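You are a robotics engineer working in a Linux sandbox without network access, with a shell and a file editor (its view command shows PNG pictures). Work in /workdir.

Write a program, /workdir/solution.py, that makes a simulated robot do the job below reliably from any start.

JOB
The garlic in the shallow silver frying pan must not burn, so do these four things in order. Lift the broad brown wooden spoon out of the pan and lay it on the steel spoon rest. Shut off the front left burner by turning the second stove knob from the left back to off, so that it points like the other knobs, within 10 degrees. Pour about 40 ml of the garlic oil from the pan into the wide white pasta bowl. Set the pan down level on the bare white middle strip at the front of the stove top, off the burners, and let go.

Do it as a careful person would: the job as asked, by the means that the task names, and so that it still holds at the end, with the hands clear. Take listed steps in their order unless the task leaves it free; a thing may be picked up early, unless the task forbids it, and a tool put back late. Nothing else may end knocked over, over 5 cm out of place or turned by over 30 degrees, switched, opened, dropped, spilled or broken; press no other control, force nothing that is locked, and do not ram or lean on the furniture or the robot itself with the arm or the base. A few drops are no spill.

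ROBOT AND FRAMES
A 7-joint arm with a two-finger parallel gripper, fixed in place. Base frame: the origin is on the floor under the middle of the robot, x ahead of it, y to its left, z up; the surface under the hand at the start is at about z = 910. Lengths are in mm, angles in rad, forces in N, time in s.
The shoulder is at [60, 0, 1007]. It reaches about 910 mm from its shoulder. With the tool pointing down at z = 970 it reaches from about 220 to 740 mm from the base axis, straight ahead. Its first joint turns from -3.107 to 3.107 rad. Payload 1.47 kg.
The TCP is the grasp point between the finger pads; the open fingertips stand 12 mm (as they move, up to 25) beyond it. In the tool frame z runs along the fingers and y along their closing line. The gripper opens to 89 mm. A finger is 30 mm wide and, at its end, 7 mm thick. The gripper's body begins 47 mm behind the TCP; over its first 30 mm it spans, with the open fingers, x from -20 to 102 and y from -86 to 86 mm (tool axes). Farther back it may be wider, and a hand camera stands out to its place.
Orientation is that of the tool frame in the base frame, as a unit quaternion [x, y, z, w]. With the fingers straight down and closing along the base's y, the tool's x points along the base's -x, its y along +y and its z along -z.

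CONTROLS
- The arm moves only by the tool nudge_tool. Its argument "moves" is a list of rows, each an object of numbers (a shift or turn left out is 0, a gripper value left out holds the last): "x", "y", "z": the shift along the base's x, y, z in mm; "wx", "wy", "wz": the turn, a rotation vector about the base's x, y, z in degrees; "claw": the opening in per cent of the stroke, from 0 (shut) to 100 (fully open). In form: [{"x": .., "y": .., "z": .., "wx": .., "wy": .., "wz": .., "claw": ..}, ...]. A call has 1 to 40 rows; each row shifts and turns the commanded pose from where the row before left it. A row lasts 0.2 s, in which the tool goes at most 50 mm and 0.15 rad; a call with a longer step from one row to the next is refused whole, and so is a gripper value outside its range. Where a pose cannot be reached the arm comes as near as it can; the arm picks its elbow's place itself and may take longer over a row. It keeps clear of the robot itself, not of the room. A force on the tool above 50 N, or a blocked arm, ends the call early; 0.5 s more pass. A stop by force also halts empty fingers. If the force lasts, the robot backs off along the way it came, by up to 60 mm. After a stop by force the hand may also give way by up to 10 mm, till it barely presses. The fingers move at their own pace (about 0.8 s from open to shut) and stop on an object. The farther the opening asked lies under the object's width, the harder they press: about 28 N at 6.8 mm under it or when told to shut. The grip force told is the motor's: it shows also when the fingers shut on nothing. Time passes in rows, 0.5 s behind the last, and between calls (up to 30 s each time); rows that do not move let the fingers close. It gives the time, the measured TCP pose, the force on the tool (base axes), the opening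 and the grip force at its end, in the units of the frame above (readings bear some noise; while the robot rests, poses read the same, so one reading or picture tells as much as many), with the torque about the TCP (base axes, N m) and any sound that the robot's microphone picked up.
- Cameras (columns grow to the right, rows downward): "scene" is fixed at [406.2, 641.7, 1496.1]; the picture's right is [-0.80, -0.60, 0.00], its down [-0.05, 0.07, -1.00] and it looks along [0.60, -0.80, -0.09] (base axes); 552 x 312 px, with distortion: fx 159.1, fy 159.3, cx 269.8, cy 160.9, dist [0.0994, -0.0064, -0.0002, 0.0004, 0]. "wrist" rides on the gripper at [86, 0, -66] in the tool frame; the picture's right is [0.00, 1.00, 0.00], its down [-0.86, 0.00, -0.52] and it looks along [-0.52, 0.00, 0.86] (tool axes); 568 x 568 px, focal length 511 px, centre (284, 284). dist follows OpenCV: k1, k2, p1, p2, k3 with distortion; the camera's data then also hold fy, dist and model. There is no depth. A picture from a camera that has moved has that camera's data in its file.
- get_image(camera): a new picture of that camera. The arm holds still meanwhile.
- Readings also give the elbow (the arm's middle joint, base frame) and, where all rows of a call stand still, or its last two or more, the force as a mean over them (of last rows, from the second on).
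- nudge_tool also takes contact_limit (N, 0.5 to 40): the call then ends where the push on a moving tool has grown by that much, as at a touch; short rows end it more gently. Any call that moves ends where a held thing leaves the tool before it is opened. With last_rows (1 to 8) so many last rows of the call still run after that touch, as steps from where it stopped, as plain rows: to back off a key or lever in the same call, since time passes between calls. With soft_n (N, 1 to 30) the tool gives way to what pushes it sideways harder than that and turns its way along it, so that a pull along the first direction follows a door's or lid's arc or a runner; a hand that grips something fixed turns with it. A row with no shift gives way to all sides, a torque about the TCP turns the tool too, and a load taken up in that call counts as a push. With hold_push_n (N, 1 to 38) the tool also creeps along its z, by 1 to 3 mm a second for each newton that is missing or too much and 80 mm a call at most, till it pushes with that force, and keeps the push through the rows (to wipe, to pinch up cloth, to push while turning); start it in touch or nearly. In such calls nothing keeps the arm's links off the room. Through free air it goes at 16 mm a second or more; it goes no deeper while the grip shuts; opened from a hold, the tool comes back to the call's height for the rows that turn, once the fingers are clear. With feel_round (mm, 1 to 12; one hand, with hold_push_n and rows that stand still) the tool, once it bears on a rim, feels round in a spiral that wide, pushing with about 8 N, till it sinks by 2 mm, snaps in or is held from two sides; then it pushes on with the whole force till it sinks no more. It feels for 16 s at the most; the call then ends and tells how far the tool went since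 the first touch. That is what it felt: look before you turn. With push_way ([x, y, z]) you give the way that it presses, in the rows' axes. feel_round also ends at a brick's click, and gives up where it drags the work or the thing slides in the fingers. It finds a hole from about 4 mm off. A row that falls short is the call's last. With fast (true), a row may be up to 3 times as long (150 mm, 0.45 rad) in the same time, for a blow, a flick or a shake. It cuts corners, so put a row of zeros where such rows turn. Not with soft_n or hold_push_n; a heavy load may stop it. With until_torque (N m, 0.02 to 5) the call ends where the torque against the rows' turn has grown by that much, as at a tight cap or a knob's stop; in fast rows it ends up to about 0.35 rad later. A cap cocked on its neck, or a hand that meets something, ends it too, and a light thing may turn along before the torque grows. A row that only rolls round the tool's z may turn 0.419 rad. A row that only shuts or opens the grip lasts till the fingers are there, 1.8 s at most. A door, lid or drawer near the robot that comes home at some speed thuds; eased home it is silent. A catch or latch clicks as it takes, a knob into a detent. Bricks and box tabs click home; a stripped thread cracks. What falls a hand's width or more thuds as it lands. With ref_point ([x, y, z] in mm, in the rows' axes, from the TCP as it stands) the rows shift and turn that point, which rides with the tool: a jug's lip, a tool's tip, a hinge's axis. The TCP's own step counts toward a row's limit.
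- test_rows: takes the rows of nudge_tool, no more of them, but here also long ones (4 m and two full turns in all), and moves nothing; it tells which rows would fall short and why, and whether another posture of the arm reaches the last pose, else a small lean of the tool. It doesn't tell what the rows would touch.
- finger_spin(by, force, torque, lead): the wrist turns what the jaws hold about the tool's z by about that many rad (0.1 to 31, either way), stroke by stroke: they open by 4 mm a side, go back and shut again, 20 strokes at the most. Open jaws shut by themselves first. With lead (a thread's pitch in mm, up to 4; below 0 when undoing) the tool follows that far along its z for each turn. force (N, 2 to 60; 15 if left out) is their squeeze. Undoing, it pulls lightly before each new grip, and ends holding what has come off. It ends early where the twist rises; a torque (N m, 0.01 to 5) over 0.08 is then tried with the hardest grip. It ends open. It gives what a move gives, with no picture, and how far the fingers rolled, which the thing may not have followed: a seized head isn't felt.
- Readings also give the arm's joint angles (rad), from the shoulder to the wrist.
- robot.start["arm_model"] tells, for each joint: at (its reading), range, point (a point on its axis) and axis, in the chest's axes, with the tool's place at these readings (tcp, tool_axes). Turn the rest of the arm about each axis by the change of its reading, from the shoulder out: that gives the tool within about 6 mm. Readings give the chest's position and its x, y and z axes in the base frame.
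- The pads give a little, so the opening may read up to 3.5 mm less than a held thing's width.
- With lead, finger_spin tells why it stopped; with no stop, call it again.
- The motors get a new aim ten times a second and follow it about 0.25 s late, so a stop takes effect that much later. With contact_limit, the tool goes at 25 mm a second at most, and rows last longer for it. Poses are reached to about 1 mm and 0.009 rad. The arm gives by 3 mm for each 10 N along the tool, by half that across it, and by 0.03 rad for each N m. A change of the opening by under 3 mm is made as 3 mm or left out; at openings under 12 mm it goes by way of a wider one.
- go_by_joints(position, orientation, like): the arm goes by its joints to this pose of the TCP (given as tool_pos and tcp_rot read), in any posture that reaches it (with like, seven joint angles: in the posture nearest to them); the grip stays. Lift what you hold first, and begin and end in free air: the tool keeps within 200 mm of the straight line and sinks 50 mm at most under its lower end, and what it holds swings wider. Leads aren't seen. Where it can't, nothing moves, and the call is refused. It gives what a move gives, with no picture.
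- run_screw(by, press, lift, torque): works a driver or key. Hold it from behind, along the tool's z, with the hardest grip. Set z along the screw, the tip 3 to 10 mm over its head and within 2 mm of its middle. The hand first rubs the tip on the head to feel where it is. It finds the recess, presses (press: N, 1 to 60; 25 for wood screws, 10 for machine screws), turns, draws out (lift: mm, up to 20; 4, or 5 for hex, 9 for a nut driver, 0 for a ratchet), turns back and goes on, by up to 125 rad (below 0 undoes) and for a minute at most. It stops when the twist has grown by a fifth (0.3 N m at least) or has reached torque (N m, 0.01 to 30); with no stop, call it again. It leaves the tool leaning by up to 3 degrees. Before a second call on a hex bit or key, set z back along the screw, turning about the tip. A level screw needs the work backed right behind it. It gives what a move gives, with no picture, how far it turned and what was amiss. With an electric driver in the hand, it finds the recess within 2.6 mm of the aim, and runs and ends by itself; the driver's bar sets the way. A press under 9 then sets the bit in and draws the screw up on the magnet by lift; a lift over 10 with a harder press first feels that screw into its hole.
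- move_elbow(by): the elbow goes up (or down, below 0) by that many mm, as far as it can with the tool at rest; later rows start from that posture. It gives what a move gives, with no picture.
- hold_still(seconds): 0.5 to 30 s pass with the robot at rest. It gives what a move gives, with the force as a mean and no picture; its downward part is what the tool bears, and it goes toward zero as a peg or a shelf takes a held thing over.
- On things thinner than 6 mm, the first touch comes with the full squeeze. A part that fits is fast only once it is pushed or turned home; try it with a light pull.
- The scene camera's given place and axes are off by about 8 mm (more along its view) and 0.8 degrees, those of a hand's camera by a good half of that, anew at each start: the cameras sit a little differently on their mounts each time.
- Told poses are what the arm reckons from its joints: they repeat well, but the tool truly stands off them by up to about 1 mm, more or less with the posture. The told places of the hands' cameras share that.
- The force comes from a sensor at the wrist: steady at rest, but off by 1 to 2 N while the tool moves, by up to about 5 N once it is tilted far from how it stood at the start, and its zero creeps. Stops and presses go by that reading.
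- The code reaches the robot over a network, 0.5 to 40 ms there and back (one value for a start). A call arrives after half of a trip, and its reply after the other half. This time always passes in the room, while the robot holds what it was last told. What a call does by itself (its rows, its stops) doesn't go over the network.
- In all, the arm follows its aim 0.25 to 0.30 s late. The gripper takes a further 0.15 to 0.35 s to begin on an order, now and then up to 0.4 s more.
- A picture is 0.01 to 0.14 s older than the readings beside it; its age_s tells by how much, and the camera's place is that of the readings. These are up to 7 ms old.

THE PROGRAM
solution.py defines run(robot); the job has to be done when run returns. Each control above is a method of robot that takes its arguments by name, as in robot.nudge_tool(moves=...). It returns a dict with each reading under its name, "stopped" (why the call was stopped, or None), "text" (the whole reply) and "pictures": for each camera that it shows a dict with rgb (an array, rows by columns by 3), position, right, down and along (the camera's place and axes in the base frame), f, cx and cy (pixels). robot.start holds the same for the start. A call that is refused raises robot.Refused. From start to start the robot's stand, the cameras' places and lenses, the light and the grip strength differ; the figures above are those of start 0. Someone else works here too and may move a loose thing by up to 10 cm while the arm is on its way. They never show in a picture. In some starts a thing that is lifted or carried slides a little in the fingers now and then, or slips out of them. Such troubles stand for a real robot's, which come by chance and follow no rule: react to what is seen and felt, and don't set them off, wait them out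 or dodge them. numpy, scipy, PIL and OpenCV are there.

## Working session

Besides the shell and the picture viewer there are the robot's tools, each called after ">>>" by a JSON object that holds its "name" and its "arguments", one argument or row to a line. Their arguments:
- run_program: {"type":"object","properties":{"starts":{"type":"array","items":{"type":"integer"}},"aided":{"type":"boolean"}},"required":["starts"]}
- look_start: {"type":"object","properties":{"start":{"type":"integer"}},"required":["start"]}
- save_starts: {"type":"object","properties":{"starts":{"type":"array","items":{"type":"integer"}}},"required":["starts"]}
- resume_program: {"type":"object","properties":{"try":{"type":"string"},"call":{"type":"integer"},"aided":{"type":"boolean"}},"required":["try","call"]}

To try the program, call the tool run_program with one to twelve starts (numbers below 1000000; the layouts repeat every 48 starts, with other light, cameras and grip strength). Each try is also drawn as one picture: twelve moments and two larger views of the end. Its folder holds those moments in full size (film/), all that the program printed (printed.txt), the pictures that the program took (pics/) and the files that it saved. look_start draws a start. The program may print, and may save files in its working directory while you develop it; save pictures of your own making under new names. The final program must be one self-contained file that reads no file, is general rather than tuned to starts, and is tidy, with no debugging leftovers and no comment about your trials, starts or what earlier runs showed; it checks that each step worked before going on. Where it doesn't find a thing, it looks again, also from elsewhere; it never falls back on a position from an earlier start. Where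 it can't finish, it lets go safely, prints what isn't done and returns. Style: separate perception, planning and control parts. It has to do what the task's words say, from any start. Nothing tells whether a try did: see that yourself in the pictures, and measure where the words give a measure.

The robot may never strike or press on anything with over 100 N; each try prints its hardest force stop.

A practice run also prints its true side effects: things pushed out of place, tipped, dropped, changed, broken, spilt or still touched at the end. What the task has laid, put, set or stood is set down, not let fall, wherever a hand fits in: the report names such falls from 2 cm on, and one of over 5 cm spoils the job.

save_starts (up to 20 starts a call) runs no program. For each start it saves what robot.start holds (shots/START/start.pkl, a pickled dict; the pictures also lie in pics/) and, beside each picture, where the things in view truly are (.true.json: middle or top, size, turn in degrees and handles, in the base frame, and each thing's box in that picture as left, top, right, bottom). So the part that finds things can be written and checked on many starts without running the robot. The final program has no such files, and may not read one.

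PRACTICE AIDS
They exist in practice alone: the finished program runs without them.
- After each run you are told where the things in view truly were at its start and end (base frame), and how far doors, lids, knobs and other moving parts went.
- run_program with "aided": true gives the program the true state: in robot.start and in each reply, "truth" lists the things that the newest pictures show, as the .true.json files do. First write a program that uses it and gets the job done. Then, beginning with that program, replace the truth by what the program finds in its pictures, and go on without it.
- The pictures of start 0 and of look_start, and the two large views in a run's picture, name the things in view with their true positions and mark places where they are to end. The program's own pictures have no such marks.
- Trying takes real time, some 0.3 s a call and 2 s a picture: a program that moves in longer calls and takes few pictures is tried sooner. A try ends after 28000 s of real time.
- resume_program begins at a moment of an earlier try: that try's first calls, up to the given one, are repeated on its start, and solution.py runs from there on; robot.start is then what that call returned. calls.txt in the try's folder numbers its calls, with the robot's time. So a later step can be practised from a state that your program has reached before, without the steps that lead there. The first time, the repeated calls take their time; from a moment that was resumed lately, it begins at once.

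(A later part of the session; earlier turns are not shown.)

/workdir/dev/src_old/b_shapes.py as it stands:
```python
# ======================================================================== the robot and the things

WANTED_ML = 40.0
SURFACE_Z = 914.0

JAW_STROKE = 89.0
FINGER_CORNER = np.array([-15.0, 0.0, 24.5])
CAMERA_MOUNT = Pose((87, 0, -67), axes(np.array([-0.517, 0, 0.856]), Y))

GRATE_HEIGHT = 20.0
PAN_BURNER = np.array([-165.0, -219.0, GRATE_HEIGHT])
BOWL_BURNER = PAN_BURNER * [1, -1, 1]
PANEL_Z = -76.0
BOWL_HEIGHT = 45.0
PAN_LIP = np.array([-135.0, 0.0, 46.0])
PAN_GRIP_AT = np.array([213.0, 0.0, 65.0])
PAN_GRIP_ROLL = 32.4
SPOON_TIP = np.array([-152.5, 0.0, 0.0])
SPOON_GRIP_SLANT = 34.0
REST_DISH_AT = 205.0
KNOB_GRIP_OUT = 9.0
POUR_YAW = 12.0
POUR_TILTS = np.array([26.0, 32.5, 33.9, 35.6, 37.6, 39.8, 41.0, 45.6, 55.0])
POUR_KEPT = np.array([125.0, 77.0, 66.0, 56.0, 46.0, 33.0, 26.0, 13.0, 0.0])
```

```bash
cd /workdir/dev/src; cat a_base.py b_shapes.py c1_view.py c20_fit.py
```

```text
"""Take the spoon out of the pan, shut off the burner, pour 40 ml of oil, set the pan down.

Parts: geometry, the shapes of the things, perception, planning, control, the job.
Lengths are in mm and angles in degrees unless a name says otherwise.
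"""
import contextlib
import copy
import functools
import itertools

import cv2
import numpy as np
from scipy.ndimage import gaussian_filter1d, label, maximum_filter
from scipy.optimize import least_squares
from scipy.spatial.transform import Rotation


class Trouble(Exception):
    """A step cannot be finished."""


# ======================================================================== geometry

X, Y, Z = np.eye(3)


def unit(v):
    return np.asarray(v, float) / np.linalg.norm(v)


def heading(yaw, rise=0.0):
    yaw, rise = np.radians([yaw, rise])
    return np.array([np.cos(yaw) * np.cos(rise), np.sin(yaw) * np.cos(rise), np.sin(rise)])


def wrapped(angle):
    return (angle + 180.0) % 360.0 - 180.0


def spin(axis, angle):
    return Rotation.from_rotvec(unit(axis) * np.radians(angle)).as_matrix()


def axes(z, x):
    """The rotation with this z axis and an x axis as near as can be to the given one."""
    z = unit(z)
    x = unit(x - z * (x @ z))
    return np.column_stack([x, np.cross(z, x), z])


class Pose:
    """A rigid placement: a position and a rotation matrix."""

    def __init__(self, p=(0, 0, 0), R=np.eye(3)):
        self.p = np.array(p, float)
        self.R = np.array(R, float)

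    @staticmethod
    def of(p, yaw=0.0, pitch=0.0, roll=0.0):
        """x points along yaw and rises by pitch; roll lifts the y side."""
        return Pose(p, spin(Z, yaw) @ spin(Y, -pitch) @ spin(X, roll))

    def __matmul__(self, other):
        return Pose(self(other.p), self.R @ other.R)

    def __call__(self, points):
        return np.asarray(points, float) @ self.R.T + self.p

    def inverse(self):
        return Pose(-self.R.T @ self.p, self.R.T)

    def shifted(self, by):
        return Pose(self.p + by, self.R)

    def turned(self, axis, angle, about=None):
        about = self.p if about is None else about
        R = spin(axis, angle)
        return Pose(about + R @ (self.p - about), R @ self.R)

    def pinned(self, point, place):
        """The same attitude, with a point of its own frame at the given place."""
        return Pose(place - self.R @ point, self.R)

    def step_to(self, other):
        """Shift and rotation vector (degrees) that lead to the other pose."""
        return other.p - self.p, Rotation.from_matrix(other.R @ self.R.T).as_rotvec(degrees=True)

    def gap_to(self, other):
        return tuple(np.linalg.norm(part) for part in self.step_to(other))

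    def towards(self, other, share):
        shift, turn = self.step_to(other)
        return Pose(self.p + share * shift, Rotation.from_rotvec(share * turn, degrees=True).as_matrix() @ self.R)

    @property
    def yaw(self):
        return np.degrees(np.arctan2(self.R[1, 0], self.R[0, 0]))

    @property
    def pitch(self):
        return np.degrees(np.arcsin(np.clip(self.R[2, 0], -1, 1)))

    @property
    def lean(self):
        return np.degrees(np.arccos(np.clip(self.R[2, 2], -1, 1)))


# ======================================================================== the robot and the things

WANTED_ML = 40.0
BURNER_FIRST_AFTER = 75.0  # seconds; from then on the burner goes before another try with the spoon
SURFACE_Z = 914.0

# In the tool's frame.
JAW_STROKE = 89.0
FINGER_CORNER = np.array([-15.0, 0.0, 24.5])
CAMERA_MOUNT = Pose((87, 0, -67), axes(np.array([-0.517, 0, 0.856]), Y))

# In the stove's frame: origin in the middle of the top's front edge, x out of the front, y to the cook's right.
GRATE_HEIGHT = 20.0
PAN_BURNER = np.array([-165.0, -219.0, GRATE_HEIGHT])
BOWL_BURNER = PAN_BURNER * [1, -1, 1]
STRIP_SPOT = np.array([-107.5, 0.0, 0.0])
PANEL_Z = -76.0

# In each thing's own frame.
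SPOON_TIP = np.array([-152.5, 0.0, 0.0])
SPOON_BLADE = np.array([-105.0, 6.0, 0.0])
SPOON_GRIP_AT = np.array([120.0, 0.0, 0.0])
REST_DISH = np.array([-205.0, 0.0, 0.0])
PAN_LIP = np.array([-135.0, 0.0, 46.0])
PAN_GRIP_AT = np.array([213.0, 0.0, 65.0])
PAN_SLIDE_WAY = np.array([1.0, 0.5, 0.13])
BOWL_HEIGHT = 45.0
BOWL_FLOOR = 6.2

# Oil in the bowl: what covers its floor, what raises the pool by a millimetre, how far its edge climbs the wall.
FLOOR_ML = 16.0
POOL_ML_PER_MM = 9.2
MENISCUS = 1.3

# The millilitres that the pan still holds at a tilt.
POUR_TILTS = np.array([26.0, 32.5, 33.9, 35.6, 37.6, 39.8, 41.0, 45.6, 55.0])
POUR_KEPT = np.array([125.0, 77.0, 66.0, 56.0, 46.0, 33.0, 26.0, 13.0, 0.0])


# ======================================================================== perception: pictures

class View:
    """One wrist picture, with the places of the camera and the hand."""

    def __init__(self, picture, tool, jaw_width, seat):
        self.picture, self.tool, self.jaw_width = picture, tool, jaw_width
        self.rgb = np.ascontiguousarray(picture["rgb"], np.uint8)
        self.told = Pose(picture["position"], np.column_stack([picture[k] for k in ("right", "down", "along")]))
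        self.camera = self.told @ seat
        self.focal = picture["f"]
        self.centre = np.array([picture["cx"], picture["cy"]]) - 0.5
        self.smooth = cv2.GaussianBlur(self.rgb.astype(np.float32), (0, 0), 0.8)
        self.clear = self.beside_fingers()

    def beside_fingers(self):
        """Mask of the pixels that the fingers leave free."""
        tip = 25 - 13 * (self.jaw_width / JAW_STROKE) ** 2.5
        profile = ((-1.0, 0), (8, 0), (19, -13), (34, -55), (-1.0, -55))
        clear = np.full(self.rgb.shape[:2], 255, np.uint8)
        for side in (-1, 1):
            hull = [(x, side * (self.jaw_width / 2 + y), tip + z) for x in (-15, 16) for y, z in profile]
            outline = cv2.convexHull(self.project(self.tool(hull))[0].round().astype(np.int32))
            cv2.fillConvexPoly(clear, outline, 0)
            cv2.polylines(clear, [outline], True, 0, 10)
        return clear

    def project(self, points):
        """Pixels and depths of points given in the base frame."""
        local = (points - self.camera.p) @ self.camera.R
        depth = np.maximum(local[..., 2], 1.0)
        return self.centre + self.focal * local[..., :2] / depth[..., None], depth

    def rays(self, pixels):
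        local = np.column_stack([(pixels - self.centre) / self.focal, np.ones(len(pixels))])
        return local @ self.camera.R.T / np.linalg.norm(local, axis=1)[:, None]

    def shows(self, pixels, border=2.0):
        size = np.array(self.rgb.shape[1::-1])
        inside = ((pixels > border) & (pixels < size - 1 - border)).all(-1)
        column, row = np.moveaxis(np.clip(pixels, 0, size - 1).astype(int), -1, 0)
        return inside & (self.clear[row, column] > 0)

    def read(self, image, pixels):
        """The image's values at an array of pixels with two leading axes."""
        pixels = np.clip(pixels, -10, 10000).astype(np.float32)
        return cv2.remap(image, pixels[..., 0], pixels[..., 1], cv2.INTER_LINEAR, borderMode=cv2.BORDER_REPLICATE)

    def flatten(self, image, plane, xs, ys):
        """The image laid onto a grid in a plane (rows along y), and where it is valid."""
        grid = np.stack(np.meshgrid(xs, ys, [0.0]), -1)[:, :, 0]
        pixels, _ = self.project(plane(grid))
        return self.read(image, pixels), self.shows(pixels)

    def painted(self, shares):
        """This view with a map of shares, 0 to 1, in place of its picture."""
        twin = copy.copy(self)
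        twin.smooth = np.dstack([20 + 200 * shares] * 3).astype(np.float32)
        return twin

    def without_wood(self):
        """This view with the wooden pixels, and those next to them, left out."""
        wooden = 255 * (self.wood > 0.5).astype(np.uint8)
        twin = copy.copy(self)
        twin.clear = self.clear & ~cv2.dilate(wooden, np.ones((7, 7), np.uint8))
        vars(twin).pop("edges", None)
        return twin

    def tint(self):
        """Against the picture's own white, in logarithms: red over green, green over blue, and lightness."""
        shade = np.log(self.smooth + 14)
        samples = shade[::4, ::4][self.smooth[::4, ::4].max(2) < 250]
        whites = samples[samples[:, 1] >= np.percentile(samples[:, 1], 80)]
        red, green, blue = np.moveaxis(shade - np.median(whites, axis=0), 2, 0)
        return red - green, green - blue, green

    def wood(self):
        redness, yellowness, light = self.tint
        margins = yellowness - 0.17 + 0.19 * light, redness - yellowness + 0.27, (light + 1.8) / 3
        return np.clip(0.5 + np.minimum.reduce(margins) / 0.16, 0, 1)

    def oil(self):
        redness, yellowness, _ = self.tint
        return np.clip(0.5 + np.minimum(yellowness - 0.4, yellowness - redness - 0.3) / 0.16, 0, 1)

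    def edges(self):
        """Blurred edge directions: two channels that ignore which side is lighter, two that point to it."""
        grey = np.log(self.smooth.mean(2) + 30)
        across, down = (cv2.Sobel(grey, cv2.CV_32F, *order) / 8 for order in ((1, 0), (0, 1)))
        steepness = np.hypot(across, down) + 1e-6
        across, down = across / steepness, down / steepness
        crest = np.maximum(steepness - cv2.GaussianBlur(steepness, (0, 0), 2.5), 0)
        weight = np.tanh(crest / 0.025) * (self.clear > 0)
        field = np.dstack([across ** 2 - down ** 2, 2 * across * down, across, down]) * weight[..., None]
        field = cv2.GaussianBlur(field, (0, 0), 3.5)
        field[[0, -1]] = field[:, [0, -1]] = 0
        return field


# ======================================================================== perception: outlines

class Outline:
    """Points along a thing's edges, in its own frame. Seen from above, the outside is to their right."""

    def __init__(self, points, tangents, roundness, contrast):
        self.points, self.tangents, self.roundness, self.contrast = points, tangents, roundness, contrast

    @staticmethod
    def along(corners, spacing=5.0, roundness=0.0, contrast=0):
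        """roundness is the edge's radius; contrast is 1 if the outside is lighter, -1 if darker, 0 if either."""
        corners = np.asarray(corners, float)
        marks = np.r_[0, np.cumsum(np.linalg.norm(np.diff(corners, axis=0), axis=1))]
        stops = np.linspace(0, marks[-1], max(2, round(marks[-1] / spacing) + 1))
        path = np.column_stack([np.interp(stops, marks, column) for column in corners.T])
        steps = np.diff(path, axis=0)
        same = np.ones(len(steps))
        return Outline((path[1:] + path[:-1]) / 2, steps / np.linalg.norm(steps, axis=1)[:, None],
                       roundness * same, contrast * same)

    @staticmethod
    def ring(radius, height, spacing=6.0, start=0.0, end=360.0, roundness=0.0, contrast=0):
        count = round(np.radians(end - start) * radius / spacing)
        angles = np.radians(start + (np.arange(count) + 0.5) * (end - start) / count)
        cos, sin, same = np.cos(angles), np.sin(angles), np.ones(count)
        return Outline(np.column_stack([radius * cos, radius * sin, height * same]),
                       np.column_stack([-sin, cos, 0 * same]), roundness * same, contrast * same)

    def __add__(self, other):
        return Outline(*(np.concatenate(both) for both in zip(vars(self).values(), vars(other).values())))

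    def mirrored(self):
        """This outline together with its mirror image in y."""
        return self + Outline(self.points * [1, -1, 1], self.tangents * [-1, 1, -1], self.roundness, self.contrast)

    def thinned(self, count):
        return Outline(*(part[::max(1, len(part) // count)] for part in vars(self).values()))

    def seen_from(self, view, pose):
        """Where the edge points should show, their outward directions there, and their depths."""
        pixels, depth = view.project(pose(self.points))
        ahead = view.project(pose(self.points + self.tangents))[0] - pixels
        outward = ahead[:, ::-1] * [-1, 1] / (np.linalg.norm(ahead, axis=1)[:, None] + 1e-9)
        return pixels + outward * (self.roundness * view.focal / depth)[:, None], outward, depth


def nearest_edges(view, pixels, outward, contrast, reach):
    """How far outward of each pixel the likeliest edge lies, and how strong it is. Soft shadows count little."""
    steps = np.arange(-reach - 4.5, reach + 4.6, 0.5)
    profile = view.read(view.smooth, pixels[:, None] + steps[:, None] * outward[:, None])
    slope = profile[:, 10:-6] - profile[:, 6:-10]
    strength = np.linalg.norm(slope, axis=2) * (slope.sum(2) * contrast[:, None] >= 0)
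    before, here, after = strength[:, :-2], strength[:, 1:-1], strength[:, 2:]
    gradual = np.linalg.norm(profile[:, 17:-1] - profile[:, 1:-17], axis=2) / 4
    sharpness = np.clip(2 * (1 - gradual / (here + 1e-6)), 0, 1)
    steps = steps[9:-9]
    relative = sharpness * here / (profile[:, 9:-9].mean(2) + 20)
    merit = ((here >= before) & (here > after)) * np.tanh(relative / 0.5) * np.exp(-(steps / reach) ** 2)
    best = np.arange(len(pixels)), merit.argmax(1)
    between = (before[best] - after[best]) / np.minimum(before[best] - 2 * here[best] + after[best], -1e-6)
    return steps[best[1]] + 0.25 * np.clip(between, -1, 1), relative[best] * (merit[best] > 0)


def edge_gaps(view, outline, pose, reach):
    """For the visible points: pixels to their edges, weights, and how a small move of the thing changes them."""
    pixels, outward, depth = outline.seen_from(view, pose)
    shown = view.shows(pixels) & (depth > 30)
    if not shown.any():
        return np.zeros(0), np.zeros(0), np.zeros((0, 6))
    pixels, outward, depth = pixels[shown], outward[shown], depth[shown]
    gaps, strength = nearest_edges(view, pixels, outward, outline.contrast[shown], reach)
    slant = (outward * (pixels - view.centre)).sum(1) / view.focal
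    push = np.column_stack([outward, -slant]) * (view.focal / depth)[:, None] @ view.camera.R.T @ pose.R
    return gaps, np.clip((strength - 0.04) / 0.08, 0, 1), np.hstack([push, np.cross(outline.points[shown], push)])


def support(views, outline, pose, slack=1.5):
    """The share of the outline's visible points that lie on edges, and how many are visible."""
    gaps, weights, _ = (np.concatenate(part) for part in zip(*(edge_gaps(v, outline, pose, 2 * slack) for v in views)))
    return float(((np.abs(gaps) < slack) * weights).sum() / max(len(gaps), 20)), len(gaps)


def fit(views, outline, pose, freedom, reaches=(8, 5, 3, 2), pivot=np.zeros(3)):
    """Move the pose till the outline lies on edges. freedom: how far it may be off along and about its axes."""
    freedom = np.r_[freedom[:3], np.radians(freedom[3:])]
    moved = np.zeros(6)
    for reach in reaches:
        gaps, weights, effect = (np.concatenate(part) for part in
                                 zip(*(edge_gaps(view, outline, pose, reach) for view in views)))
        effect[:, 3:] -= np.cross(pivot, effect[:, :3])
        effect *= freedom
        step = np.zeros(6)
        for scale in reach * np.array([0.6, 0.4, 0.3, 0.25, 0.25]):
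            trust = weights / (1 + ((gaps - effect @ step) / scale) ** 2) ** 2 / 6
            step = np.linalg.solve(effect.T * trust @ effect + np.eye(6), effect.T @ (trust * gaps) - moved)
        moved += step
        step *= freedom
        pose = pose @ Pose(R=Rotation.from_rotvec(step[3:]).as_matrix()).pinned(pivot, pivot + step[:3])
    return pose


def coverage(views, outline, pose, shifts):
    """For each shift of the pose: how much edge lies under the outline."""
    points = pose(outline.points)
    total = np.zeros(len(shifts))
    for view in views:
        pixels, outward, _ = outline.seen_from(view, pose)
        moved = view.project(points + shifts[:, None])[0] + (pixels - view.project(points)[0])
        x, y = outward.T
        either = outline.contrast == 0
        wanted = np.column_stack([(x * x - y * y) * either, 2 * x * y * either, outward * outline.contrast[:, None]])
        total += np.einsum("snc,nc->s", view.read(view.edges, moved), wanted)
    return total


def best_fit(views, outline, guesses, *manner):
    """Of the fits that begin at these guesses, the one with the most support."""
    fits = [fit(views, outline, guess, *manner) for guess in guesses]
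    return max(fits, key=lambda pose: support(views, outline, pose)[0])


def search(views, outline, guess, radius, step, turns=(0.0,), pivot=np.zeros(3)):
    """The guess, shifted in its own xy plane and turned about its z, where the outline lies best on edges."""
    offsets = np.arange(-radius, radius + 0.1, step)
    shifts = np.stack(np.meshgrid(offsets, offsets, [0.0]), -1).reshape(-1, 3) @ guess.R.T
    poses = [guess.turned(guess.R[:, 2], turn, guess(pivot)) for turn in turns]
    scores = np.array([coverage(views, outline.thinned(50), pose, shifts) for pose in poses])
    peaks = scores == maximum_filter(scores.reshape(len(poses), len(offsets), -1), 3).reshape(scores.shape)
    turn_of, shift_of = np.unravel_index(np.argsort(-scores * peaks, axis=None)[:5], scores.shape)
    guesses = [poses[turn].shifted(shifts[shift]) for turn, shift in zip(turn_of, shift_of)]
    freedom = (step, step, 0, 0, 0, np.ptp(turns[:2]))
    return best_fit(views, outline, guesses, freedom, (10, 7, 5, 3, 2), pivot)
```

```bash
cd /workdir/dev/src; cat c22_outlines.py c25_cal.py c3_find.py c4_follow.py
```

```text
# ======================================================================== perception: what the things look like

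FINGERS = (Outline.along([(-14, 44.4, 8), (-14, 44.4, -7)], 1.5, contrast=1)
           + Outline.along([(11, 44.4, 10.5), (-11, 44.4, 10.5)], 1.5, contrast=1)
           + Outline.along([(15, 51, 11), (15, 47.5, 11)], 1, contrast=1)).mirrored()

STOVE = (Outline.along([(6.3, 0, -0.4), (6.3, 378, -0.4)], 10, contrast=-1)
         + Outline.along([(0, 381, 0), (-330, 381, 0)], 10, contrast=-1)
         + Outline.along([(-480, 112.3, 0), (-60, 112.3, 0)], 10, contrast=1)
         + Outline.along([(-48.3, 120, 0), (-48.3, 320, 0)], 10, contrast=1)).mirrored()

REST = (Outline.along([(-14, 39, 29.5), (-45, 38.3, 29), (-80, 38.3, 25), (-105, 41, 22), (-122, 44.5, 21),
                       (-135, 51.5, 20), (-150, 55.7, 19.5), (-180, 58, 19.5), (-195, 56.5, 20), (-209, 52.4, 20.3),
                       (-222, 44, 21), (-232.5, 33, 22), (-239, 19.5, 22.3), (-242.6, 0, 22.5)], 6, contrast=1)
        + Outline.along([(-16.6, 0, 10.7), (-16.6, 36, 10.7)], 4, roundness=17.9, contrast=1)).mirrored()

SPOON = Outline.along([(-148, -18, 4), (-142, -22.5, 4), (-123, -26.3, 3.6), (-104, -24, 1.7), (-84, -21, 0.3),
                       (-65, -15.7, 0.3), (-46, -11.7, 1.2), (-26, -8.4, 2.4), (0, -7, 2.5), (53, -7.6, 1.5),
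                       (133, -9.2, 1.2), (144, -8.8, 1), (149.5, -5, 0), (151, 0, 0), (149, 4.7, 0), (143.5, 8.7, 1.5),
                       (57, 8.2, 2.3), (10, 8.5, 2), (-12, 10.8, 2.7), (-27, 14.5, 3.3), (-39, 21, 3.3), (-65, 33, 2.5),
                       (-80, 38, 2.2), (-98, 39.3, 2.8), (-120, 36.5, 3.5), (-136, 27.3, 3.7), (-145.3, 9.7, 4.2),
                       (-149.7, -9.5, 4.4), (-148, -18, 4)], 4, roundness=2)

PAN_RIM = Outline.ring(133.3, 45.3, roundness=2.2)
PAN_HANDLE = (Outline.along([(142, -4.4, 45.2), (160, -4.5, 52.2), (180, -5.3, 58.3), (199, -6.4, 63.7),
                             (218, -7.8, 68.8), (238, -8.7, 72.9), (258, -8.8, 76.6), (277, -8.6, 80),
                             (297, -8.6, 81.6), (318, -8.3, 82)], 4, roundness=3.4)
              + Outline.along([(321, -9.2, 82.4), (326, -8, 82.5), (329.5, -5, 82.8), (330.8, 0, 83)], 2, roundness=2)
              ).mirrored()
PAN = PAN_RIM + PAN_HANDLE
PAN_FROM_THE_SIDE = (
    Outline.along([(138, -4.1, 43.4), (162, -5.2, 52.7), (185, -6.2, 60.5), (208.6, -7, 65.7), (240, -8.4, 72.9)],
                  2, roundness=3.5)
    + Outline.along([(230, 8.8, 70.4), (195, 6.4, 61.5), (172, 4.6, 54.4), (161, 3.6, 50.6), (143, 4.2, 44)],
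                    2, roundness=3.5)
    + Outline.along([(197.1, -5, 66.8), (197.1, 7, 66.8)], 0.4)
    + Outline.ring(133.3, 45.5, 1.5, -14, 28, roundness=2.2)
    + Outline.along([(117.7, 62.4, 44.9), (109.1, 76, 44.1), (99.1, 88.6, 43.5), (87.7, 99.9, 42.9)], 2, roundness=2.2))

BOWL = Outline.ring(113, 45, roundness=2.2, contrast=-1)

KNOB_SKIRT = Outline.ring(20.4, -2.5, 3, contrast=1)
KNOB_MARK = Outline.along([(5, -1.5, 23), (17.5, -1.5, 23), (17.5, 1.5, 23), (5, 1.5, 23), (5, -1.5, 23)], 1.5,
                          contrast=-1)
KNOB = KNOB_SKIRT + KNOB_MARK


# ======================================================================== perception: the camera's seat on the hand

def shared_points(views):
    """For pairs of views that look the same way: the pixels of the spots that both show."""
    features = []
    for view in views:
        grey = (255 * np.sqrt(cv2.cvtColor(view.rgb, cv2.COLOR_RGB2GRAY) / 255)).astype(np.uint8)
        spots, marks = cv2.SIFT_create(900, contrastThreshold=0.015).detectAndCompute(grey, view.clear)
        if len(spots) > 2:
            features.append((view, np.array([spot.pt for spot in spots]) - 0.25, marks))
    pairs = []
    for (a, in_a, marks_a), (b, in_b, marks_b) in itertools.combinations(features, 2):
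        if a.told.gap_to(b.told)[0] > 30 and a.told.R[:, 2] @ b.told.R[:, 2] > 0.65:
            good = [best for best, second in cv2.BFMatcher().knnMatch(marks_a, marks_b, k=2)
                    if best.distance < 0.75 * second.distance]
            pairs.append((a, b, in_a[[m.queryIdx for m in good]], in_b[[m.trainIdx for m in good]]))
    return pairs


def ray_misses(a, b, in_a, in_b):
    """By how many pixels the rays of matched spots pass each other."""
    base = unit(b.camera.p - a.camera.p)
    from_a, from_b = np.cross(a.rays(in_a), base), np.cross(b.rays(in_b), base)
    return a.focal * (from_a * b.rays(in_b)).sum(1) / np.sqrt((from_a ** 2 + from_b ** 2).sum(1))


def camera_seat(views):
    """How the camera really sits: shifted so that the open fingers fit, turned so that the views agree."""
    pairs = shared_points(views)
    first = views[0]
    brightest = dict(first.picture, rgb=np.max([view.rgb for view in views], axis=0))
    fingers = View(brightest, first.tool, first.jaw_width, Pose())
    fingers.clear[:] = 255
    pivot = CAMERA_MOUNT.inverse()(np.zeros(3))

    def seat(shift, turn):
        pose = Pose(R=Rotation.from_rotvec(turn / 1000).as_matrix()).pinned(pivot, pivot + shift)
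        for view in views + [fingers]:
            view.camera = view.told @ pose
        return pose

    def misses(turn, shift, pairs):
        seat(shift, turn)
        return np.concatenate([ray_misses(*pair) for pair in pairs] + [turn / 20])

    shift, turn = np.zeros(3), np.zeros(3)
    for bound, reaches in ((16.0, (60, 40, 20, 10, 5, 3)), (4.0, (8, 4, 2)), (2.0, (4, 2))):
        seen = fit([fingers], FINGERS, first.tool, (12, 12, 12, 1, 0, 0), reaches)
        shift = shift - (seen.p - first.tool.p) @ first.told.R
        seat(shift, turn)
        near = [np.abs(ray_misses(*pair)) < bound for pair in pairs]
        kept = [(a, b, in_a[keep], in_b[keep]) for (a, b, in_a, in_b), keep in zip(pairs, near)]
        turn = least_squares(misses, turn, args=(shift, kept), loss="cauchy", f_scale=bound / 6).x
    return seat(shift, turn)


# ======================================================================== perception: finding things

def brightest_bearing(picture):
    """Azimuth of the whitest area at counter height within reach, from the scene camera's picture."""
    azimuths = np.arange(-180.0, 180.0)
    ground = np.array([[heading(azimuth) * r for azimuth in azimuths] for r in range(380, 800, 10)]) + Z * SURFACE_Z
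    local = (ground - picture["position"]) @ np.column_stack([picture[k] for k in ("right", "down", "along")])
    flat = local[..., :2] / np.maximum(local[..., 2:], 1.0)
    square = np.minimum((flat ** 2).sum(-1, keepdims=True), 5.0)
    k1, k2 = picture.get("dist", (0.0, 0.0))[:2]
    pixels = flat * (1 + k1 * square + k2 * square ** 2) * picture["f"] + [picture["cx"], picture["cy"]]
    whiteness = cv2.remap(picture["rgb"].min(2), np.clip(pixels, -9, 9999).astype(np.float32), None, cv2.INTER_LINEAR)
    whitest = (whiteness >= np.percentile(whiteness, 96)).sum(0).astype(float)
    return azimuths[gaussian_filter1d(whitest, 25, mode="wrap").argmax()]


def confirmed(views, outline, pose, least):
    """The pose if enough of the outline lies on edges there, else None."""
    share, count = support(views, outline, pose)
    return pose if share >= least and count >= len(outline.points) / 4 else None


def find_oil(views, height, bowl=None):
    """The middle of the largest patch of oil at this height, outside the bowl if that is known, or None."""
    xs = np.arange(-950.0, 951.0, 10.0)
    flat = [view.flatten(view.oil, Pose(Z * height), xs, xs) for view in views]
    shares = sum(oil * valid for oil, valid in flat) / np.maximum(sum(valid for _, valid in flat), 1)
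    if bowl is not None:
        shares[np.hypot(xs - bowl.p[0], xs[:, None] - bowl.p[1]) < 100] = 0
    shares = cv2.GaussianBlur(shares, (0, 0), 5)
    row, column = np.unravel_index(shares.argmax(), shares.shape)
    return np.array([xs[column], xs[row], height]) if shares.max() > 0.3 else None


def find_stove(views):
    """The stove's frame: origin in the middle of the top's front edge, x out of the front, y to the user's right."""
    oil = find_oil(views, SURFACE_Z + GRATE_HEIGHT)
    if oil is None:
        return None
    facing_the_robot = Pose.of((0, 0, 0), np.degrees(np.arctan2(-oil[1], -oil[0])))
    stove = facing_the_robot.pinned(PAN_BURNER, oil)
    return confirmed(views, STOVE, search(views, STOVE, stove, 120, 10, np.arange(-70, 71, 2), PAN_BURNER), 0.2)


def refine_stove(views, stove):
    stove = search(views, STOVE, stove, 48, 4, np.arange(-4, 4.1), np.array([-150.0, 0.0, 0.0]))
    return confirmed(views, STOVE, stove, 0.3)


def find_rest(views, stove):
    """The spoon rest: origin under its curled end, x away from its dish."""
    middle = np.array([-120.0, 0.0, 0.0])
    bare = [view.without_wood() for view in views]
    rest = search(bare, REST, stove.pinned(middle, stove([-390, 0, 0])), 130, 6.5, np.arange(-40, 41, 5), middle)
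    return confirmed(bare, REST, rest, 0.35)


def find_bowl(views, stove):
    """The bowl: origin in the middle of its foot."""
    return confirmed(views, BOWL, search(views, BOWL, Pose(stove(BOWL_BURNER)), 132, 6), 0.3)


def find_pan(views, stove, bowl=None):
    """The pan, on a grate or on the bare top: origin in the middle of its bottom, x along the handle."""
    oil = find_oil(views, stove.p[2] + GRATE_HEIGHT, bowl)
    if oil is None:
        return None
    bare = [view.without_wood() for view in views]
    rims = [search(views, PAN_RIM, Pose(oil - Z * lower), 80, 5) for lower in (0, GRATE_HEIGHT)]
    pan = search(bare, PAN_HANDLE, max(rims, key=lambda rim: support(views, PAN_RIM, rim)), 0, 1, np.arange(0, 360, 1.5))
    return confirmed(bare, PAN, fit(bare, PAN, pan, (5, 5, 2, 0, 0, 3)), 0.3)


def wooden_points(views, stove):
    """The largest cluster of places over the stove that look wooden in every view that shows them."""
    grid = np.mgrid[-600:130:6, -400:401:6, 2:150:6]
    cells = np.indices(grid.shape[1:]).reshape(3, -1).T
    points = stove(grid.reshape(3, -1).T)
    votes = np.zeros(len(points), int)
    for view in views:
        pixels, _ = view.project(points)
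        shown = view.shows(pixels)
        column, row = pixels[shown].round().astype(int).T
        votes[shown] = np.where(view.wood[row, column] > 0.5, votes[shown] + 1, -1)
        cells, points, votes = (part[votes >= 0] for part in (cells, points, votes))
    sure = votes >= min(3, len(views))
    filled = np.zeros(grid.shape[1:], bool)
    filled[tuple(cells[sure].T)] = True
    clusters = label(maximum_filter(filled, 7))[0][tuple(cells[sure].T)]
    return points[sure][clusters == np.bincount(clusters, minlength=1).argmax()]


def find_spoon(views, stove):
    """The spoon: origin in its middle, x towards the handle's end, z out of the side that lies up."""
    points = wooden_points(views, stove)
    if len(points) < 40:
        return None
    middle = points.mean(0)
    along = np.linalg.svd(points - middle, full_matrices=False)[2][0]
    along *= np.sign((((points - middle) @ along) ** 3).sum())
    ends = np.percentile((points - middle) @ along, (0.3, 99.7))
    level = Pose.of(middle, Pose(R=axes(Z, along)).yaw, np.degrees(np.arcsin(along[2])))
    wooden = [view.painted(view.wood) for view in views]
    guesses = [level @ Pose.of((at, 0, 0), roll=roll) for at in ends + (150, -150) for roll in (0, 180)]
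    spoon = best_fit(wooden, SPOON, guesses, (20, 10, 10, 8, 6, 6), (24, 14, 8, 5, 3))
    return confirmed(views, SPOON, fit(views, SPOON, spoon, (2, 2, 2, 3, 1, 1), (3, 2, 2)), 0.3)


def knob_frame(stove, place, angle=0.0):
    """A knob's frame: z along its axis, x towards its mark, which is so far anticlockwise from straight up."""
    out = stove.R[:, 0]
    return Pose(place, axes(out, spin(out, angle) @ Z))


def knob_angle(knob):
    """How far the knob's bar is turned anticlockwise from upright, which is off."""
    return (np.degrees(np.arctan2(-knob.R[2, 1], knob.R[2, 0])) + 12) % 180 - 12


def find_second_knob(views, stove):
    """The place of the second knob from the left, if the panel's left end and the pair of knobs there show."""
    if not any(view.shows(view.project(stove([0, -335, PANEL_Z]))[0]) for view in views):
        return None
    ys, zs = np.arange(-370.0, 100.0, 3.0), PANEL_Z + np.arange(-15.0, 16.0, 3.0)
    shifts = np.stack(np.meshgrid([0.0], ys, zs), -1)[:, 0] @ stove.R.T
    scores = coverage(views, KNOB_SKIRT, knob_frame(stove, stove.p), shifts.reshape(-1, 3)).reshape(len(ys), -1)
    places = stove.p + shifts[(scores == maximum_filter(scores, 21)) & (scores > 0.55 * scores.max())]
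    return places[1] if len(places) > 1 and 80 < np.linalg.norm(places[1] - places[0]) < 125 else None


def find_knob(views, stove, place):
    knob = search(views, KNOB_SKIRT, knob_frame(stove, place), 21, 3)
    stripes = np.stack(np.meshgrid(np.arange(7.0, 16.0), [-3.2, 0.0, 3.2], [23.0]), -1)[:, :, 0]

    def marked(pose):
        left, middle, right = sum(view.read(view.smooth, view.project(pose(stripes))[0]).mean(2) for view in views)
        return np.mean(middle - np.maximum(left, right))

    knob = max((knob @ Pose.of((0, 0, out), turn) for turn in range(0, 360, 3) for out in (-4, 0, 4)), key=marked)
    return confirmed(views, KNOB, fit(views, KNOB, knob, (4, 4, 4, 0, 0, 8), (6, 4, 3, 2, 2)), 0.4)


# ======================================================================== perception: following and measuring

def spoon_still_at(view, spoon):
    return confirmed([view], SPOON, fit([view], SPOON, spoon, (3, 3, 2, 2, 1, 1)), 0.4)


def spoon_near(views, spoon):
    spoon = search(views, SPOON, spoon, 40, 5, np.arange(-12, 13, 3))
    return confirmed(views, SPOON, fit(views, SPOON, spoon, (3, 3, 6, 5, 3, 1)), 0.4)


def spoon_in_hand(view, expected):
    """The held spoon. Only its handle shows, so the expected pose stands unless the tip is clearly elsewhere."""
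    guesses = [expected @ Pose.of((0, 0, 0), pitch=droop).pinned(SPOON_GRIP_AT, SPOON_GRIP_AT - slide * X)
               for droop in (0, 8, 16, 24) for slide in (0, 10)]
    spoon = best_fit([view], SPOON, guesses, (6, 1, 4, 2, 5, 1.5), (16, 10, 6, 4, 3, 2), SPOON_GRIP_AT)
    moved = np.linalg.norm(spoon(SPOON_TIP) - expected(SPOON_TIP)) > 30
    return spoon if moved and support([view], SPOON, spoon)[0] > 0.7 else expected


def rest_still_at(view, rest):
    bare = [view.without_wood()]
    return confirmed(bare, REST, fit(bare, REST, rest, (2, 2, 1, 0, 0, 1), (5, 3, 2)), 0.28)


def pan_still_at(views, pan):
    """The standing pan as it shows from beside its handle."""
    pan = fit(views, PAN_FROM_THE_SIDE, pan, (2, 2, 1.5, 0, 0, 0.7), pivot=PAN_GRIP_AT)
    return confirmed(views, PAN_FROM_THE_SIDE, pan, 0.4)


def pan_near(views, pan):
    pan = search(views, PAN, pan, 40, 5, np.arange(-9, 10, 3))
    return confirmed(views, PAN, fit(views, PAN, pan, (3, 3, 3, 3, 3, 1), (5, 3, 2, 2)), 0.4)


def pan_in_hand(view, seated, slid):
    """The held pan, and how far it has slid from where a fresh grip seats it."""
    def slide(pose):
        return seated.inverse()(pose(PAN_GRIP_AT))[0] - PAN_GRIP_AT[0]

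    fits = [fit([view], PAN_FROM_THE_SIDE, seated @ Pose((slid + more) * PAN_SLIDE_WAY), (3, 3, 2, 1, 1.5, 1),
                (14, 9, 6, 4, 3, 2), PAN_GRIP_AT) for more in range(-16, 9, 4)]
    pan = max(fits, key=lambda pose: support([view], PAN_FROM_THE_SIDE, pose)[0] - 0.01 * abs(slide(pose) - slid))
    if confirmed([view], PAN_FROM_THE_SIDE, pan, 0.45) is None:
        return seated @ Pose(slid * PAN_SLIDE_WAY), slid
    return pan, slide(pan)


def oil_in_bowl(view, guesses):
    """Millilitres in the bowl, by how high the pool stands on the far wall, or by how much floor a patch covers."""
    bowl = best_fit([view], BOWL, guesses, (6, 6, 6, 1, 1, 0), (10, 6, 4, 3, 2, 2), Z * BOWL_HEIGHT)
    sight = (bowl.p - view.camera.p) @ bowl.R
    spokes = np.array([heading(np.degrees(np.arctan2(sight[1], sight[0])) + turn) for turn in range(-60, 61, 3)])

    def sampled(image, radii, heights):
        return view.read(image, view.project(bowl(spokes[:, None] * radii[:, None] + Z * heights[:, None]))[0])

    radii = np.sqrt(np.linspace(200, 2000, 20))
    covered = sampled(view.oil, radii, np.full(len(radii), BOWL_FLOOR)).mean()
    heights = np.arange(2.0, 22.0, 0.05)
    red, _, blue = np.median(sampled(view.smooth, 41.5 + 0.95 * heights, heights), axis=0).T
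    if blue[:30].mean() / red[:30].mean() > 0.8 * blue[-60:].mean() / red[-60:].mean():
        return FLOOR_ML * covered
    edge = 60 + gaussian_filter1d(blue, 5, order=1)[60:].argmax()
    pale_meniscus = blue[edge - 20] > 0.3 * blue[-60:].mean()
    return max(POOL_ML_PER_MM * (heights[edge] - BOWL_FLOOR - MENISCUS * pale_meniscus), FLOOR_ML * covered)
```

```bash
cd /workdir/dev/src; cat d_plan.py e_arm.py
```

```text
# ======================================================================== planning: where to look from

# A look, in the stove's frame: target, the camera's yaw, rise and distance from it, the way of the picture's foot.
SURVEY_LOOKS = (((-200, 110, 40), 0, 84, 440, 10), ((-360, 25, 20), 5, 66, 430, 15),
                ((-120, -90, 70), -15, 62, 370, 10), ((-140, -140, 60), 50, 78, 420, 45),
                ((-120, -70, 80), 110, 62, 340, 70))
REST_LOOKS = (((-330, 30, 30), 12, 66, 400, 12), ((-340, 10, 30), -12, 64, 400, 5))
KNOB_LOOKS = (((2, -170, PANEL_Z), -15, 32, 390, 90),)
STRIP_LOOKS = (((-120, 0, 40), -30, 62, 430, 45), ((-120, -20, 40), -20, 78, 420, 50))
PAN_LOOKS = (((-200, 90, 40), -50, 62, 430, 50), ((-130, -140, 60), -20, 78, 400, 50),
             ((-130, -140, 60), -25, 55, 400, 40))
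SCAN_OFFSETS = (0, 28, -28, -56, 56, 84, 112, 14, -84, -112)


def look_pose(target, yaw, rise, distance, foot_yaw):
    away = heading(yaw, rise)
    camera = Pose(target + distance * away, axes(-away, np.cross(away, heading(foot_yaw))))
    return camera @ CAMERA_MOUNT.inverse()


def scan_pose(azimuth):
    return look_pose(heading(azimuth) * 580 + Z * (SURFACE_Z + 40), azimuth + 180, 80, 480, azimuth + 180)


def stove_looks(stove, looks, elsewhere=False):
    """Tool poses for these looks, or for the same targets from other places."""
    aside, lower = (14, 6) if elsewhere else (0, 0)
    return [look_pose(stove(target), stove.yaw + yaw + aside, rise - lower, distance, stove.yaw + foot_yaw)
            for target, yaw, rise, distance, foot_yaw in looks]


def posture(pose, work):
    """Joint angles to stay near: the arm turned towards the wrist, the rest as suits the kind of work."""
    wrist = pose(-Z * (0 if work == "look" else 270))
    facing = np.arctan2(wrist[1], wrist[0])
    return {"look": [facing, -0.6, 0.0, 1.5, 0.0, 0.9, 0.0],
            "spoon": [facing + 1.0, -0.6, -1.2, 2.2, -0.4, 0.8, -0.2],
            "knob": [facing, 0.0, 0.0, 2.2, -1.6, 1.4, 0.0],
            "pan": [facing - 0.6, -0.3, 0.4, 2.6, -1.6, 1.4, 1.2]}[work]


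# ======================================================================== planning: grips and ways

def upright(pose):
    return Pose.of(pose.p, pose.yaw, pose.pitch)


def spoon_grasp(spoon, depth):
    """Pinch of the handle's edges, slanted from behind, with the fingers' lowest corner so deep under it."""
    tool = Pose(R=axes(-heading(0, 34), Z))
    return upright(spoon) @ tool.pinned(FINGER_CORNER, SPOON_GRIP_AT - depth * Z)


def swung_clear(spoon, pan):
    """The spoon, swung on the pan's rim till the fingers have room between its handle and the pan's."""
    along, aside, height = pan.inverse()(spoon(SPOON_GRIP_AT))
    if not (135 < along < 360 and abs(aside) < 44 and height > PAN_LIP[2]):
        return spoon
    return spoon.turned(Z, np.copysign(np.degrees((52 - abs(aside)) / SPOON_GRIP_AT[0]), aside))


def over_rest(rest, past_curl, height, pitch):
    """Spoon pose with its tip so far past the rest's curl and so high, on a line to the dish's middle."""
    attitude = Pose.of((0, 0, 0), rest.yaw + 5, pitch)
    aside = np.tan(np.radians(5)) * (-REST_DISH[0] - past_curl)
    return attitude.pinned(SPOON_TIP, rest([-past_curl, aside, height]))


def lies_on_rest(spoon, rest):
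    along, aside, height = rest.inverse()(spoon(SPOON_BLADE)) - REST_DISH
    return -35 < along < 70 and abs(aside) < 32 and height < 45 and abs(wrapped(spoon.yaw - rest.yaw)) < 20


def knob_grasp(knob, back=0.0):
    """Fingers along the knob's axis, on either side of its bar, or so far short of that."""
    out = knob.R[:, 2]
    return Pose(knob.p + out * (31 + back), axes(-out, spin(out, knob_angle(knob)) @ Z))


def pan_grasp(pan, roll=32.4):
    """Hook grip from the side: one finger under the handle, the other on it, farther out."""
    z = heading(104.5, -3.8)
    return pan @ Pose(PAN_GRIP_AT - 7 * z, spin(z, roll) @ axes(z, -X))


def pan_entry(pan, back=0.0):
    """The hand rolled back so that the open fingers pass the handle, or so far short of that."""
    return pan_grasp(pan, 20.4).shifted(3 * Z) @ Pose(-back * Z)


def pan_seated(tool, jaw_width):
    """Where the hook grip holds the pan: the farther the handle pries the jaws apart, the more the pan tips."""
    hanging = Pose.of((0, 0, 0), -1, 0.75 * (jaw_width - 41)).pinned(PAN_GRIP_AT, PAN_GRIP_AT)
    return tool @ pan_grasp(Pose()).inverse() @ hanging


def way_down(stove, spot):
    """Pan poses from above a spot down to it. On the strip the rim has to slip under the bowl's brim."""
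    out, right = stove.R[:, 0], stove.R[:, 1]
    if spot.p[2] > stove.p[2] + GRATE_HEIGHT / 2:
        return [spot.shifted(Z * height + out * ahead) for height, ahead in ((65, 12), (30, 4), (15, 0), (5, 0))]
    return [spot.shifted(Z * height - right * aside).turned(out, -lean)
            for height, aside, lean in ((62, 36, 0), (32, 36, 5), (17, 36, 5), (10, 9, 4), (5, 0, 0))]


def strip_spot(stove):
    return Pose.of(stove(STRIP_SPOT), stove.yaw + 31)


def stands_on_strip(pan, stove):
    along, aside, height = stove.inverse()(pan.p) - STRIP_SPOT
    return abs(along) < 20 and abs(aside) < 6 and abs(height) < 7 and pan.lean < 3


def gauge_pose(stove, bowl):
    """Level pan pose beside the bowl, from which the hand's camera sees into the bowl."""
    return Pose.of(bowl.p + stove.R @ [10, -285, 51], stove.yaw + 35)


def pour_pose(stove, bowl, tilt, height=22.0, aside=0.0, back=0.0):
    """Pan pose with its lip so high over the bowl's brim, over its middle or off it by so much."""
    yaw = stove.yaw + 12
    lip = bowl.p + Z * (BOWL_HEIGHT + height) - stove.R[:, 1] * aside - heading(yaw) * back
    return Pose.of((0, 0, 0), yaw, tilt).pinned(PAN_LIP, lip)


def way_to_pour(stove, bowl):
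    """Pan poses from beside the bowl to a tilt over it at which nothing flows yet."""
    return [Pose.of(bowl.p + stove.R @ [39, -238, 86], stove.yaw + 20),
            pour_pose(stove, bowl, 18, 61, 60, 25), pour_pose(stove, bowl, 26, 31)]


def next_tilt(steepest, poured):
    """Tilt for the next pour, from the steepest tilt so far and what it gave. The first one errs on the short side."""
    if steepest is None:
        return 36.8
    kept = np.interp(steepest, POUR_TILTS, POUR_KEPT)
    missing = WANTED_ML - poured if poured > 6 else 0.6 * WANTED_ML
    return float(np.interp(missing - kept, -POUR_KEPT, POUR_TILTS))


# ======================================================================== control

class Arm:
    """Smooth moves of the tool, or of a thing that it holds."""

    ROW_SECONDS = 0.2
    MOST_ROWS = 39

    def __init__(self, robot):
        self.robot = robot
        self.note(robot.start)

    def note(self, reply):
        self.pose = Pose(reply["tool_pos"], Rotation.from_quat(reply["tcp_rot"]).as_matrix())
        self.width = reply["gripper_width"]
        self.force = np.array(reply["ft_force"])
        self.time = reply["t"]
        return reply.get("stopped")

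    def nudge(self, rows, **limits):
        try:
            return self.note(self.robot.nudge_tool(moves=rows, **limits))
        except self.robot.Refused as refusal:
            raise Trouble(f"a move was refused: {refusal}") from refusal

    def wait(self, seconds):
        self.note(self.robot.hold_still(seconds=seconds))

    def jaws(self, width):
        self.nudge([{"claw": self.per_cent(width)}])

    @staticmethod
    def per_cent(width):
        return float(np.clip(100 * width / JAW_STROKE, 0, 100))

    def jump(self, pose, work):
        """Go through free air, into the posture for this kind of work; in a straight line if the joints find no way."""
        for _ in range(2):
            try:
                stopped = self.note(self.robot.go_by_joints(
                    position=pose.p.tolist(), orientation=Rotation.from_matrix(pose.R).as_quat().tolist(),
                    like=[float(angle) for angle in posture(pose, work)]))
            except self.robot.Refused:
                self.move(pose, slack=np.inf)
                continue
            if stopped and "force" in stopped:
                raise Trouble(stopped)
            return

    def sample(self, path, hold, speed, turn_rate, ramp):
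        """Tool poses, one a row, along the path of the held frame, speeding up and slowing down."""
        grip = hold.inverse()
        path = [self.pose @ hold] + list(path)
        spans = []
        for a, b in zip(path, path[1:]):
            shift, turn = a.gap_to(b)
            spans.append(max(shift / speed, (a @ grip).gap_to(b @ grip)[0] / speed, turn / turn_rate, 1e-3))
        marks = np.r_[0, np.cumsum(spans)]
        for count in itertools.count(1):
            times = (np.arange(count) + 0.5) * self.ROW_SECONDS
            pace = np.minimum(1, np.minimum(times, times[::-1]) / ramp) * self.ROW_SECONDS
            if pace.sum() >= marks[-1]:
                break
        places = np.interp(np.cumsum(pace) * marks[-1] / pace.sum(), marks, np.arange(len(path)))
        legs = np.minimum(places.astype(int), len(spans) - 1)
        return [path[leg].towards(path[leg + 1], place - leg) @ grip for leg, place in zip(legs, places)], legs

    def attempt(self, path, hold=Pose(), speed=220.0, turn_rate=38.0, ramp=0.3, width=None, **limits):
        """Follow the path once. Gives why it stopped early, if it did, and the part still to go."""
        path = list(path)
        while path:
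            poses, legs = self.sample(path, hold, speed, turn_rate, ramp)
            remainder = []
            while len(poses) > self.MOST_ROWS:
                cut = min(len(poses) - 8, self.MOST_ROWS - 5)
                path, remainder = path[:legs[cut]] + [poses[cut] @ hold], path[legs[cut]:] + remainder
                poses, legs = self.sample(path, hold, speed, turn_rate, ramp)
            rows = [dict(zip(("x", "y", "z", "wx", "wy", "wz"), np.r_[a.step_to(b)].tolist()))
                    for a, b in zip([self.pose] + poses, poses)]
            if width is not None:
                rows[0]["claw"] = self.per_cent(width)
            stopped = self.nudge(rows + [{"x": 0.0}], **limits)
            if stopped:
                reached = np.argmin([np.dot(self.pose.gap_to(pose), (1, 3)) for pose in poses])
                return stopped, path[legs[reached]:] + remainder
            path = remainder
        return None, []

    def move(self, *path, hold=Pose(), slack=8.0, **manner):
        """Follow the path to within the slack of its end, unless the tool meets or loses something."""
        goal = path[-1] @ hold.inverse()
        for _ in range(3):
            stopped, path = self.attempt(path, hold, **manner)
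            if stopped and ("force" in stopped or "left the tool" in stopped):
                raise Trouble(stopped)
            if np.dot(self.pose.gap_to(goal), (1, 2)) < slack:
                return
            path = path or [goal @ hold]
        raise Trouble("the arm does not reach its goal")

    def feel(self, pose, newtons, **manner):
        """Move slowly towards the pose. Tells whether the tool touched something on the way."""
        stopped, _ = self.attempt([pose], speed=22.0, ramp=0.1, contact_limit=newtons, **manner)
        return bool(stopped) and "force" in stopped


class Lookout:
    """Carries the wrist camera about and finds things with it."""

    def __init__(self, robot, arm):
        self.robot, self.arm = robot, arm
        self.seat = Pose()
        self.stove = None
        self.views = []

    def see(self):
        return View(self.robot.get_image(camera="wrist")["pictures"]["wrist"], self.arm.pose, self.arm.width, self.seat)

    def visit(self, poses, work=None):
        """A view from each pose. With a kind of work, the arm takes its posture on the way to the first."""
        views = []
        for pose in poses:
            if work and not views:
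                self.arm.jump(pose, work)
            else:
                self.arm.move(pose, slack=np.inf)
            views.append(self.see())
        return views

    def survey(self):
        """Find the stove, look it over, and learn from these views how the camera sits on the hand."""
        bearing = brightest_bearing(self.robot.start["pictures"]["scene"])
        scans = []
        for offset in SCAN_OFFSETS:
            scans += self.visit([scan_pose(bearing + offset)], "look")
            rough = find_stove(scans) if len(scans) > 1 else None
            if rough is None:
                continue
            views = scans[-2:] + self.visit(stove_looks(rough, SURVEY_LOOKS))
            self.seat = camera_seat(views)
            views = [View(view.picture, view.tool, view.jaw_width, self.seat) for view in views]
            self.stove, self.views = refine_stove(views, rough), views[2:]
            if self.stove is not None:
                return
        raise Trouble("the stove was not found")

    def find(self, name, finder, looks, work):
        """Find a thing in the views at hand, else in new ones from these looks, else from other places."""
        found = finder(self.views, self.stove) if self.views else None
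        for elsewhere in (False, True):
            if found is None:
                self.views = self.visit(stove_looks(self.stove, looks, elsewhere), work)
                found = finder(self.views, self.stove)
        if found is None:
            raise Trouble(f"the {name} was not found")
        return found

    def forget(self):
        """Drop the views at hand, as things may have changed since."""
        self.views = []
```

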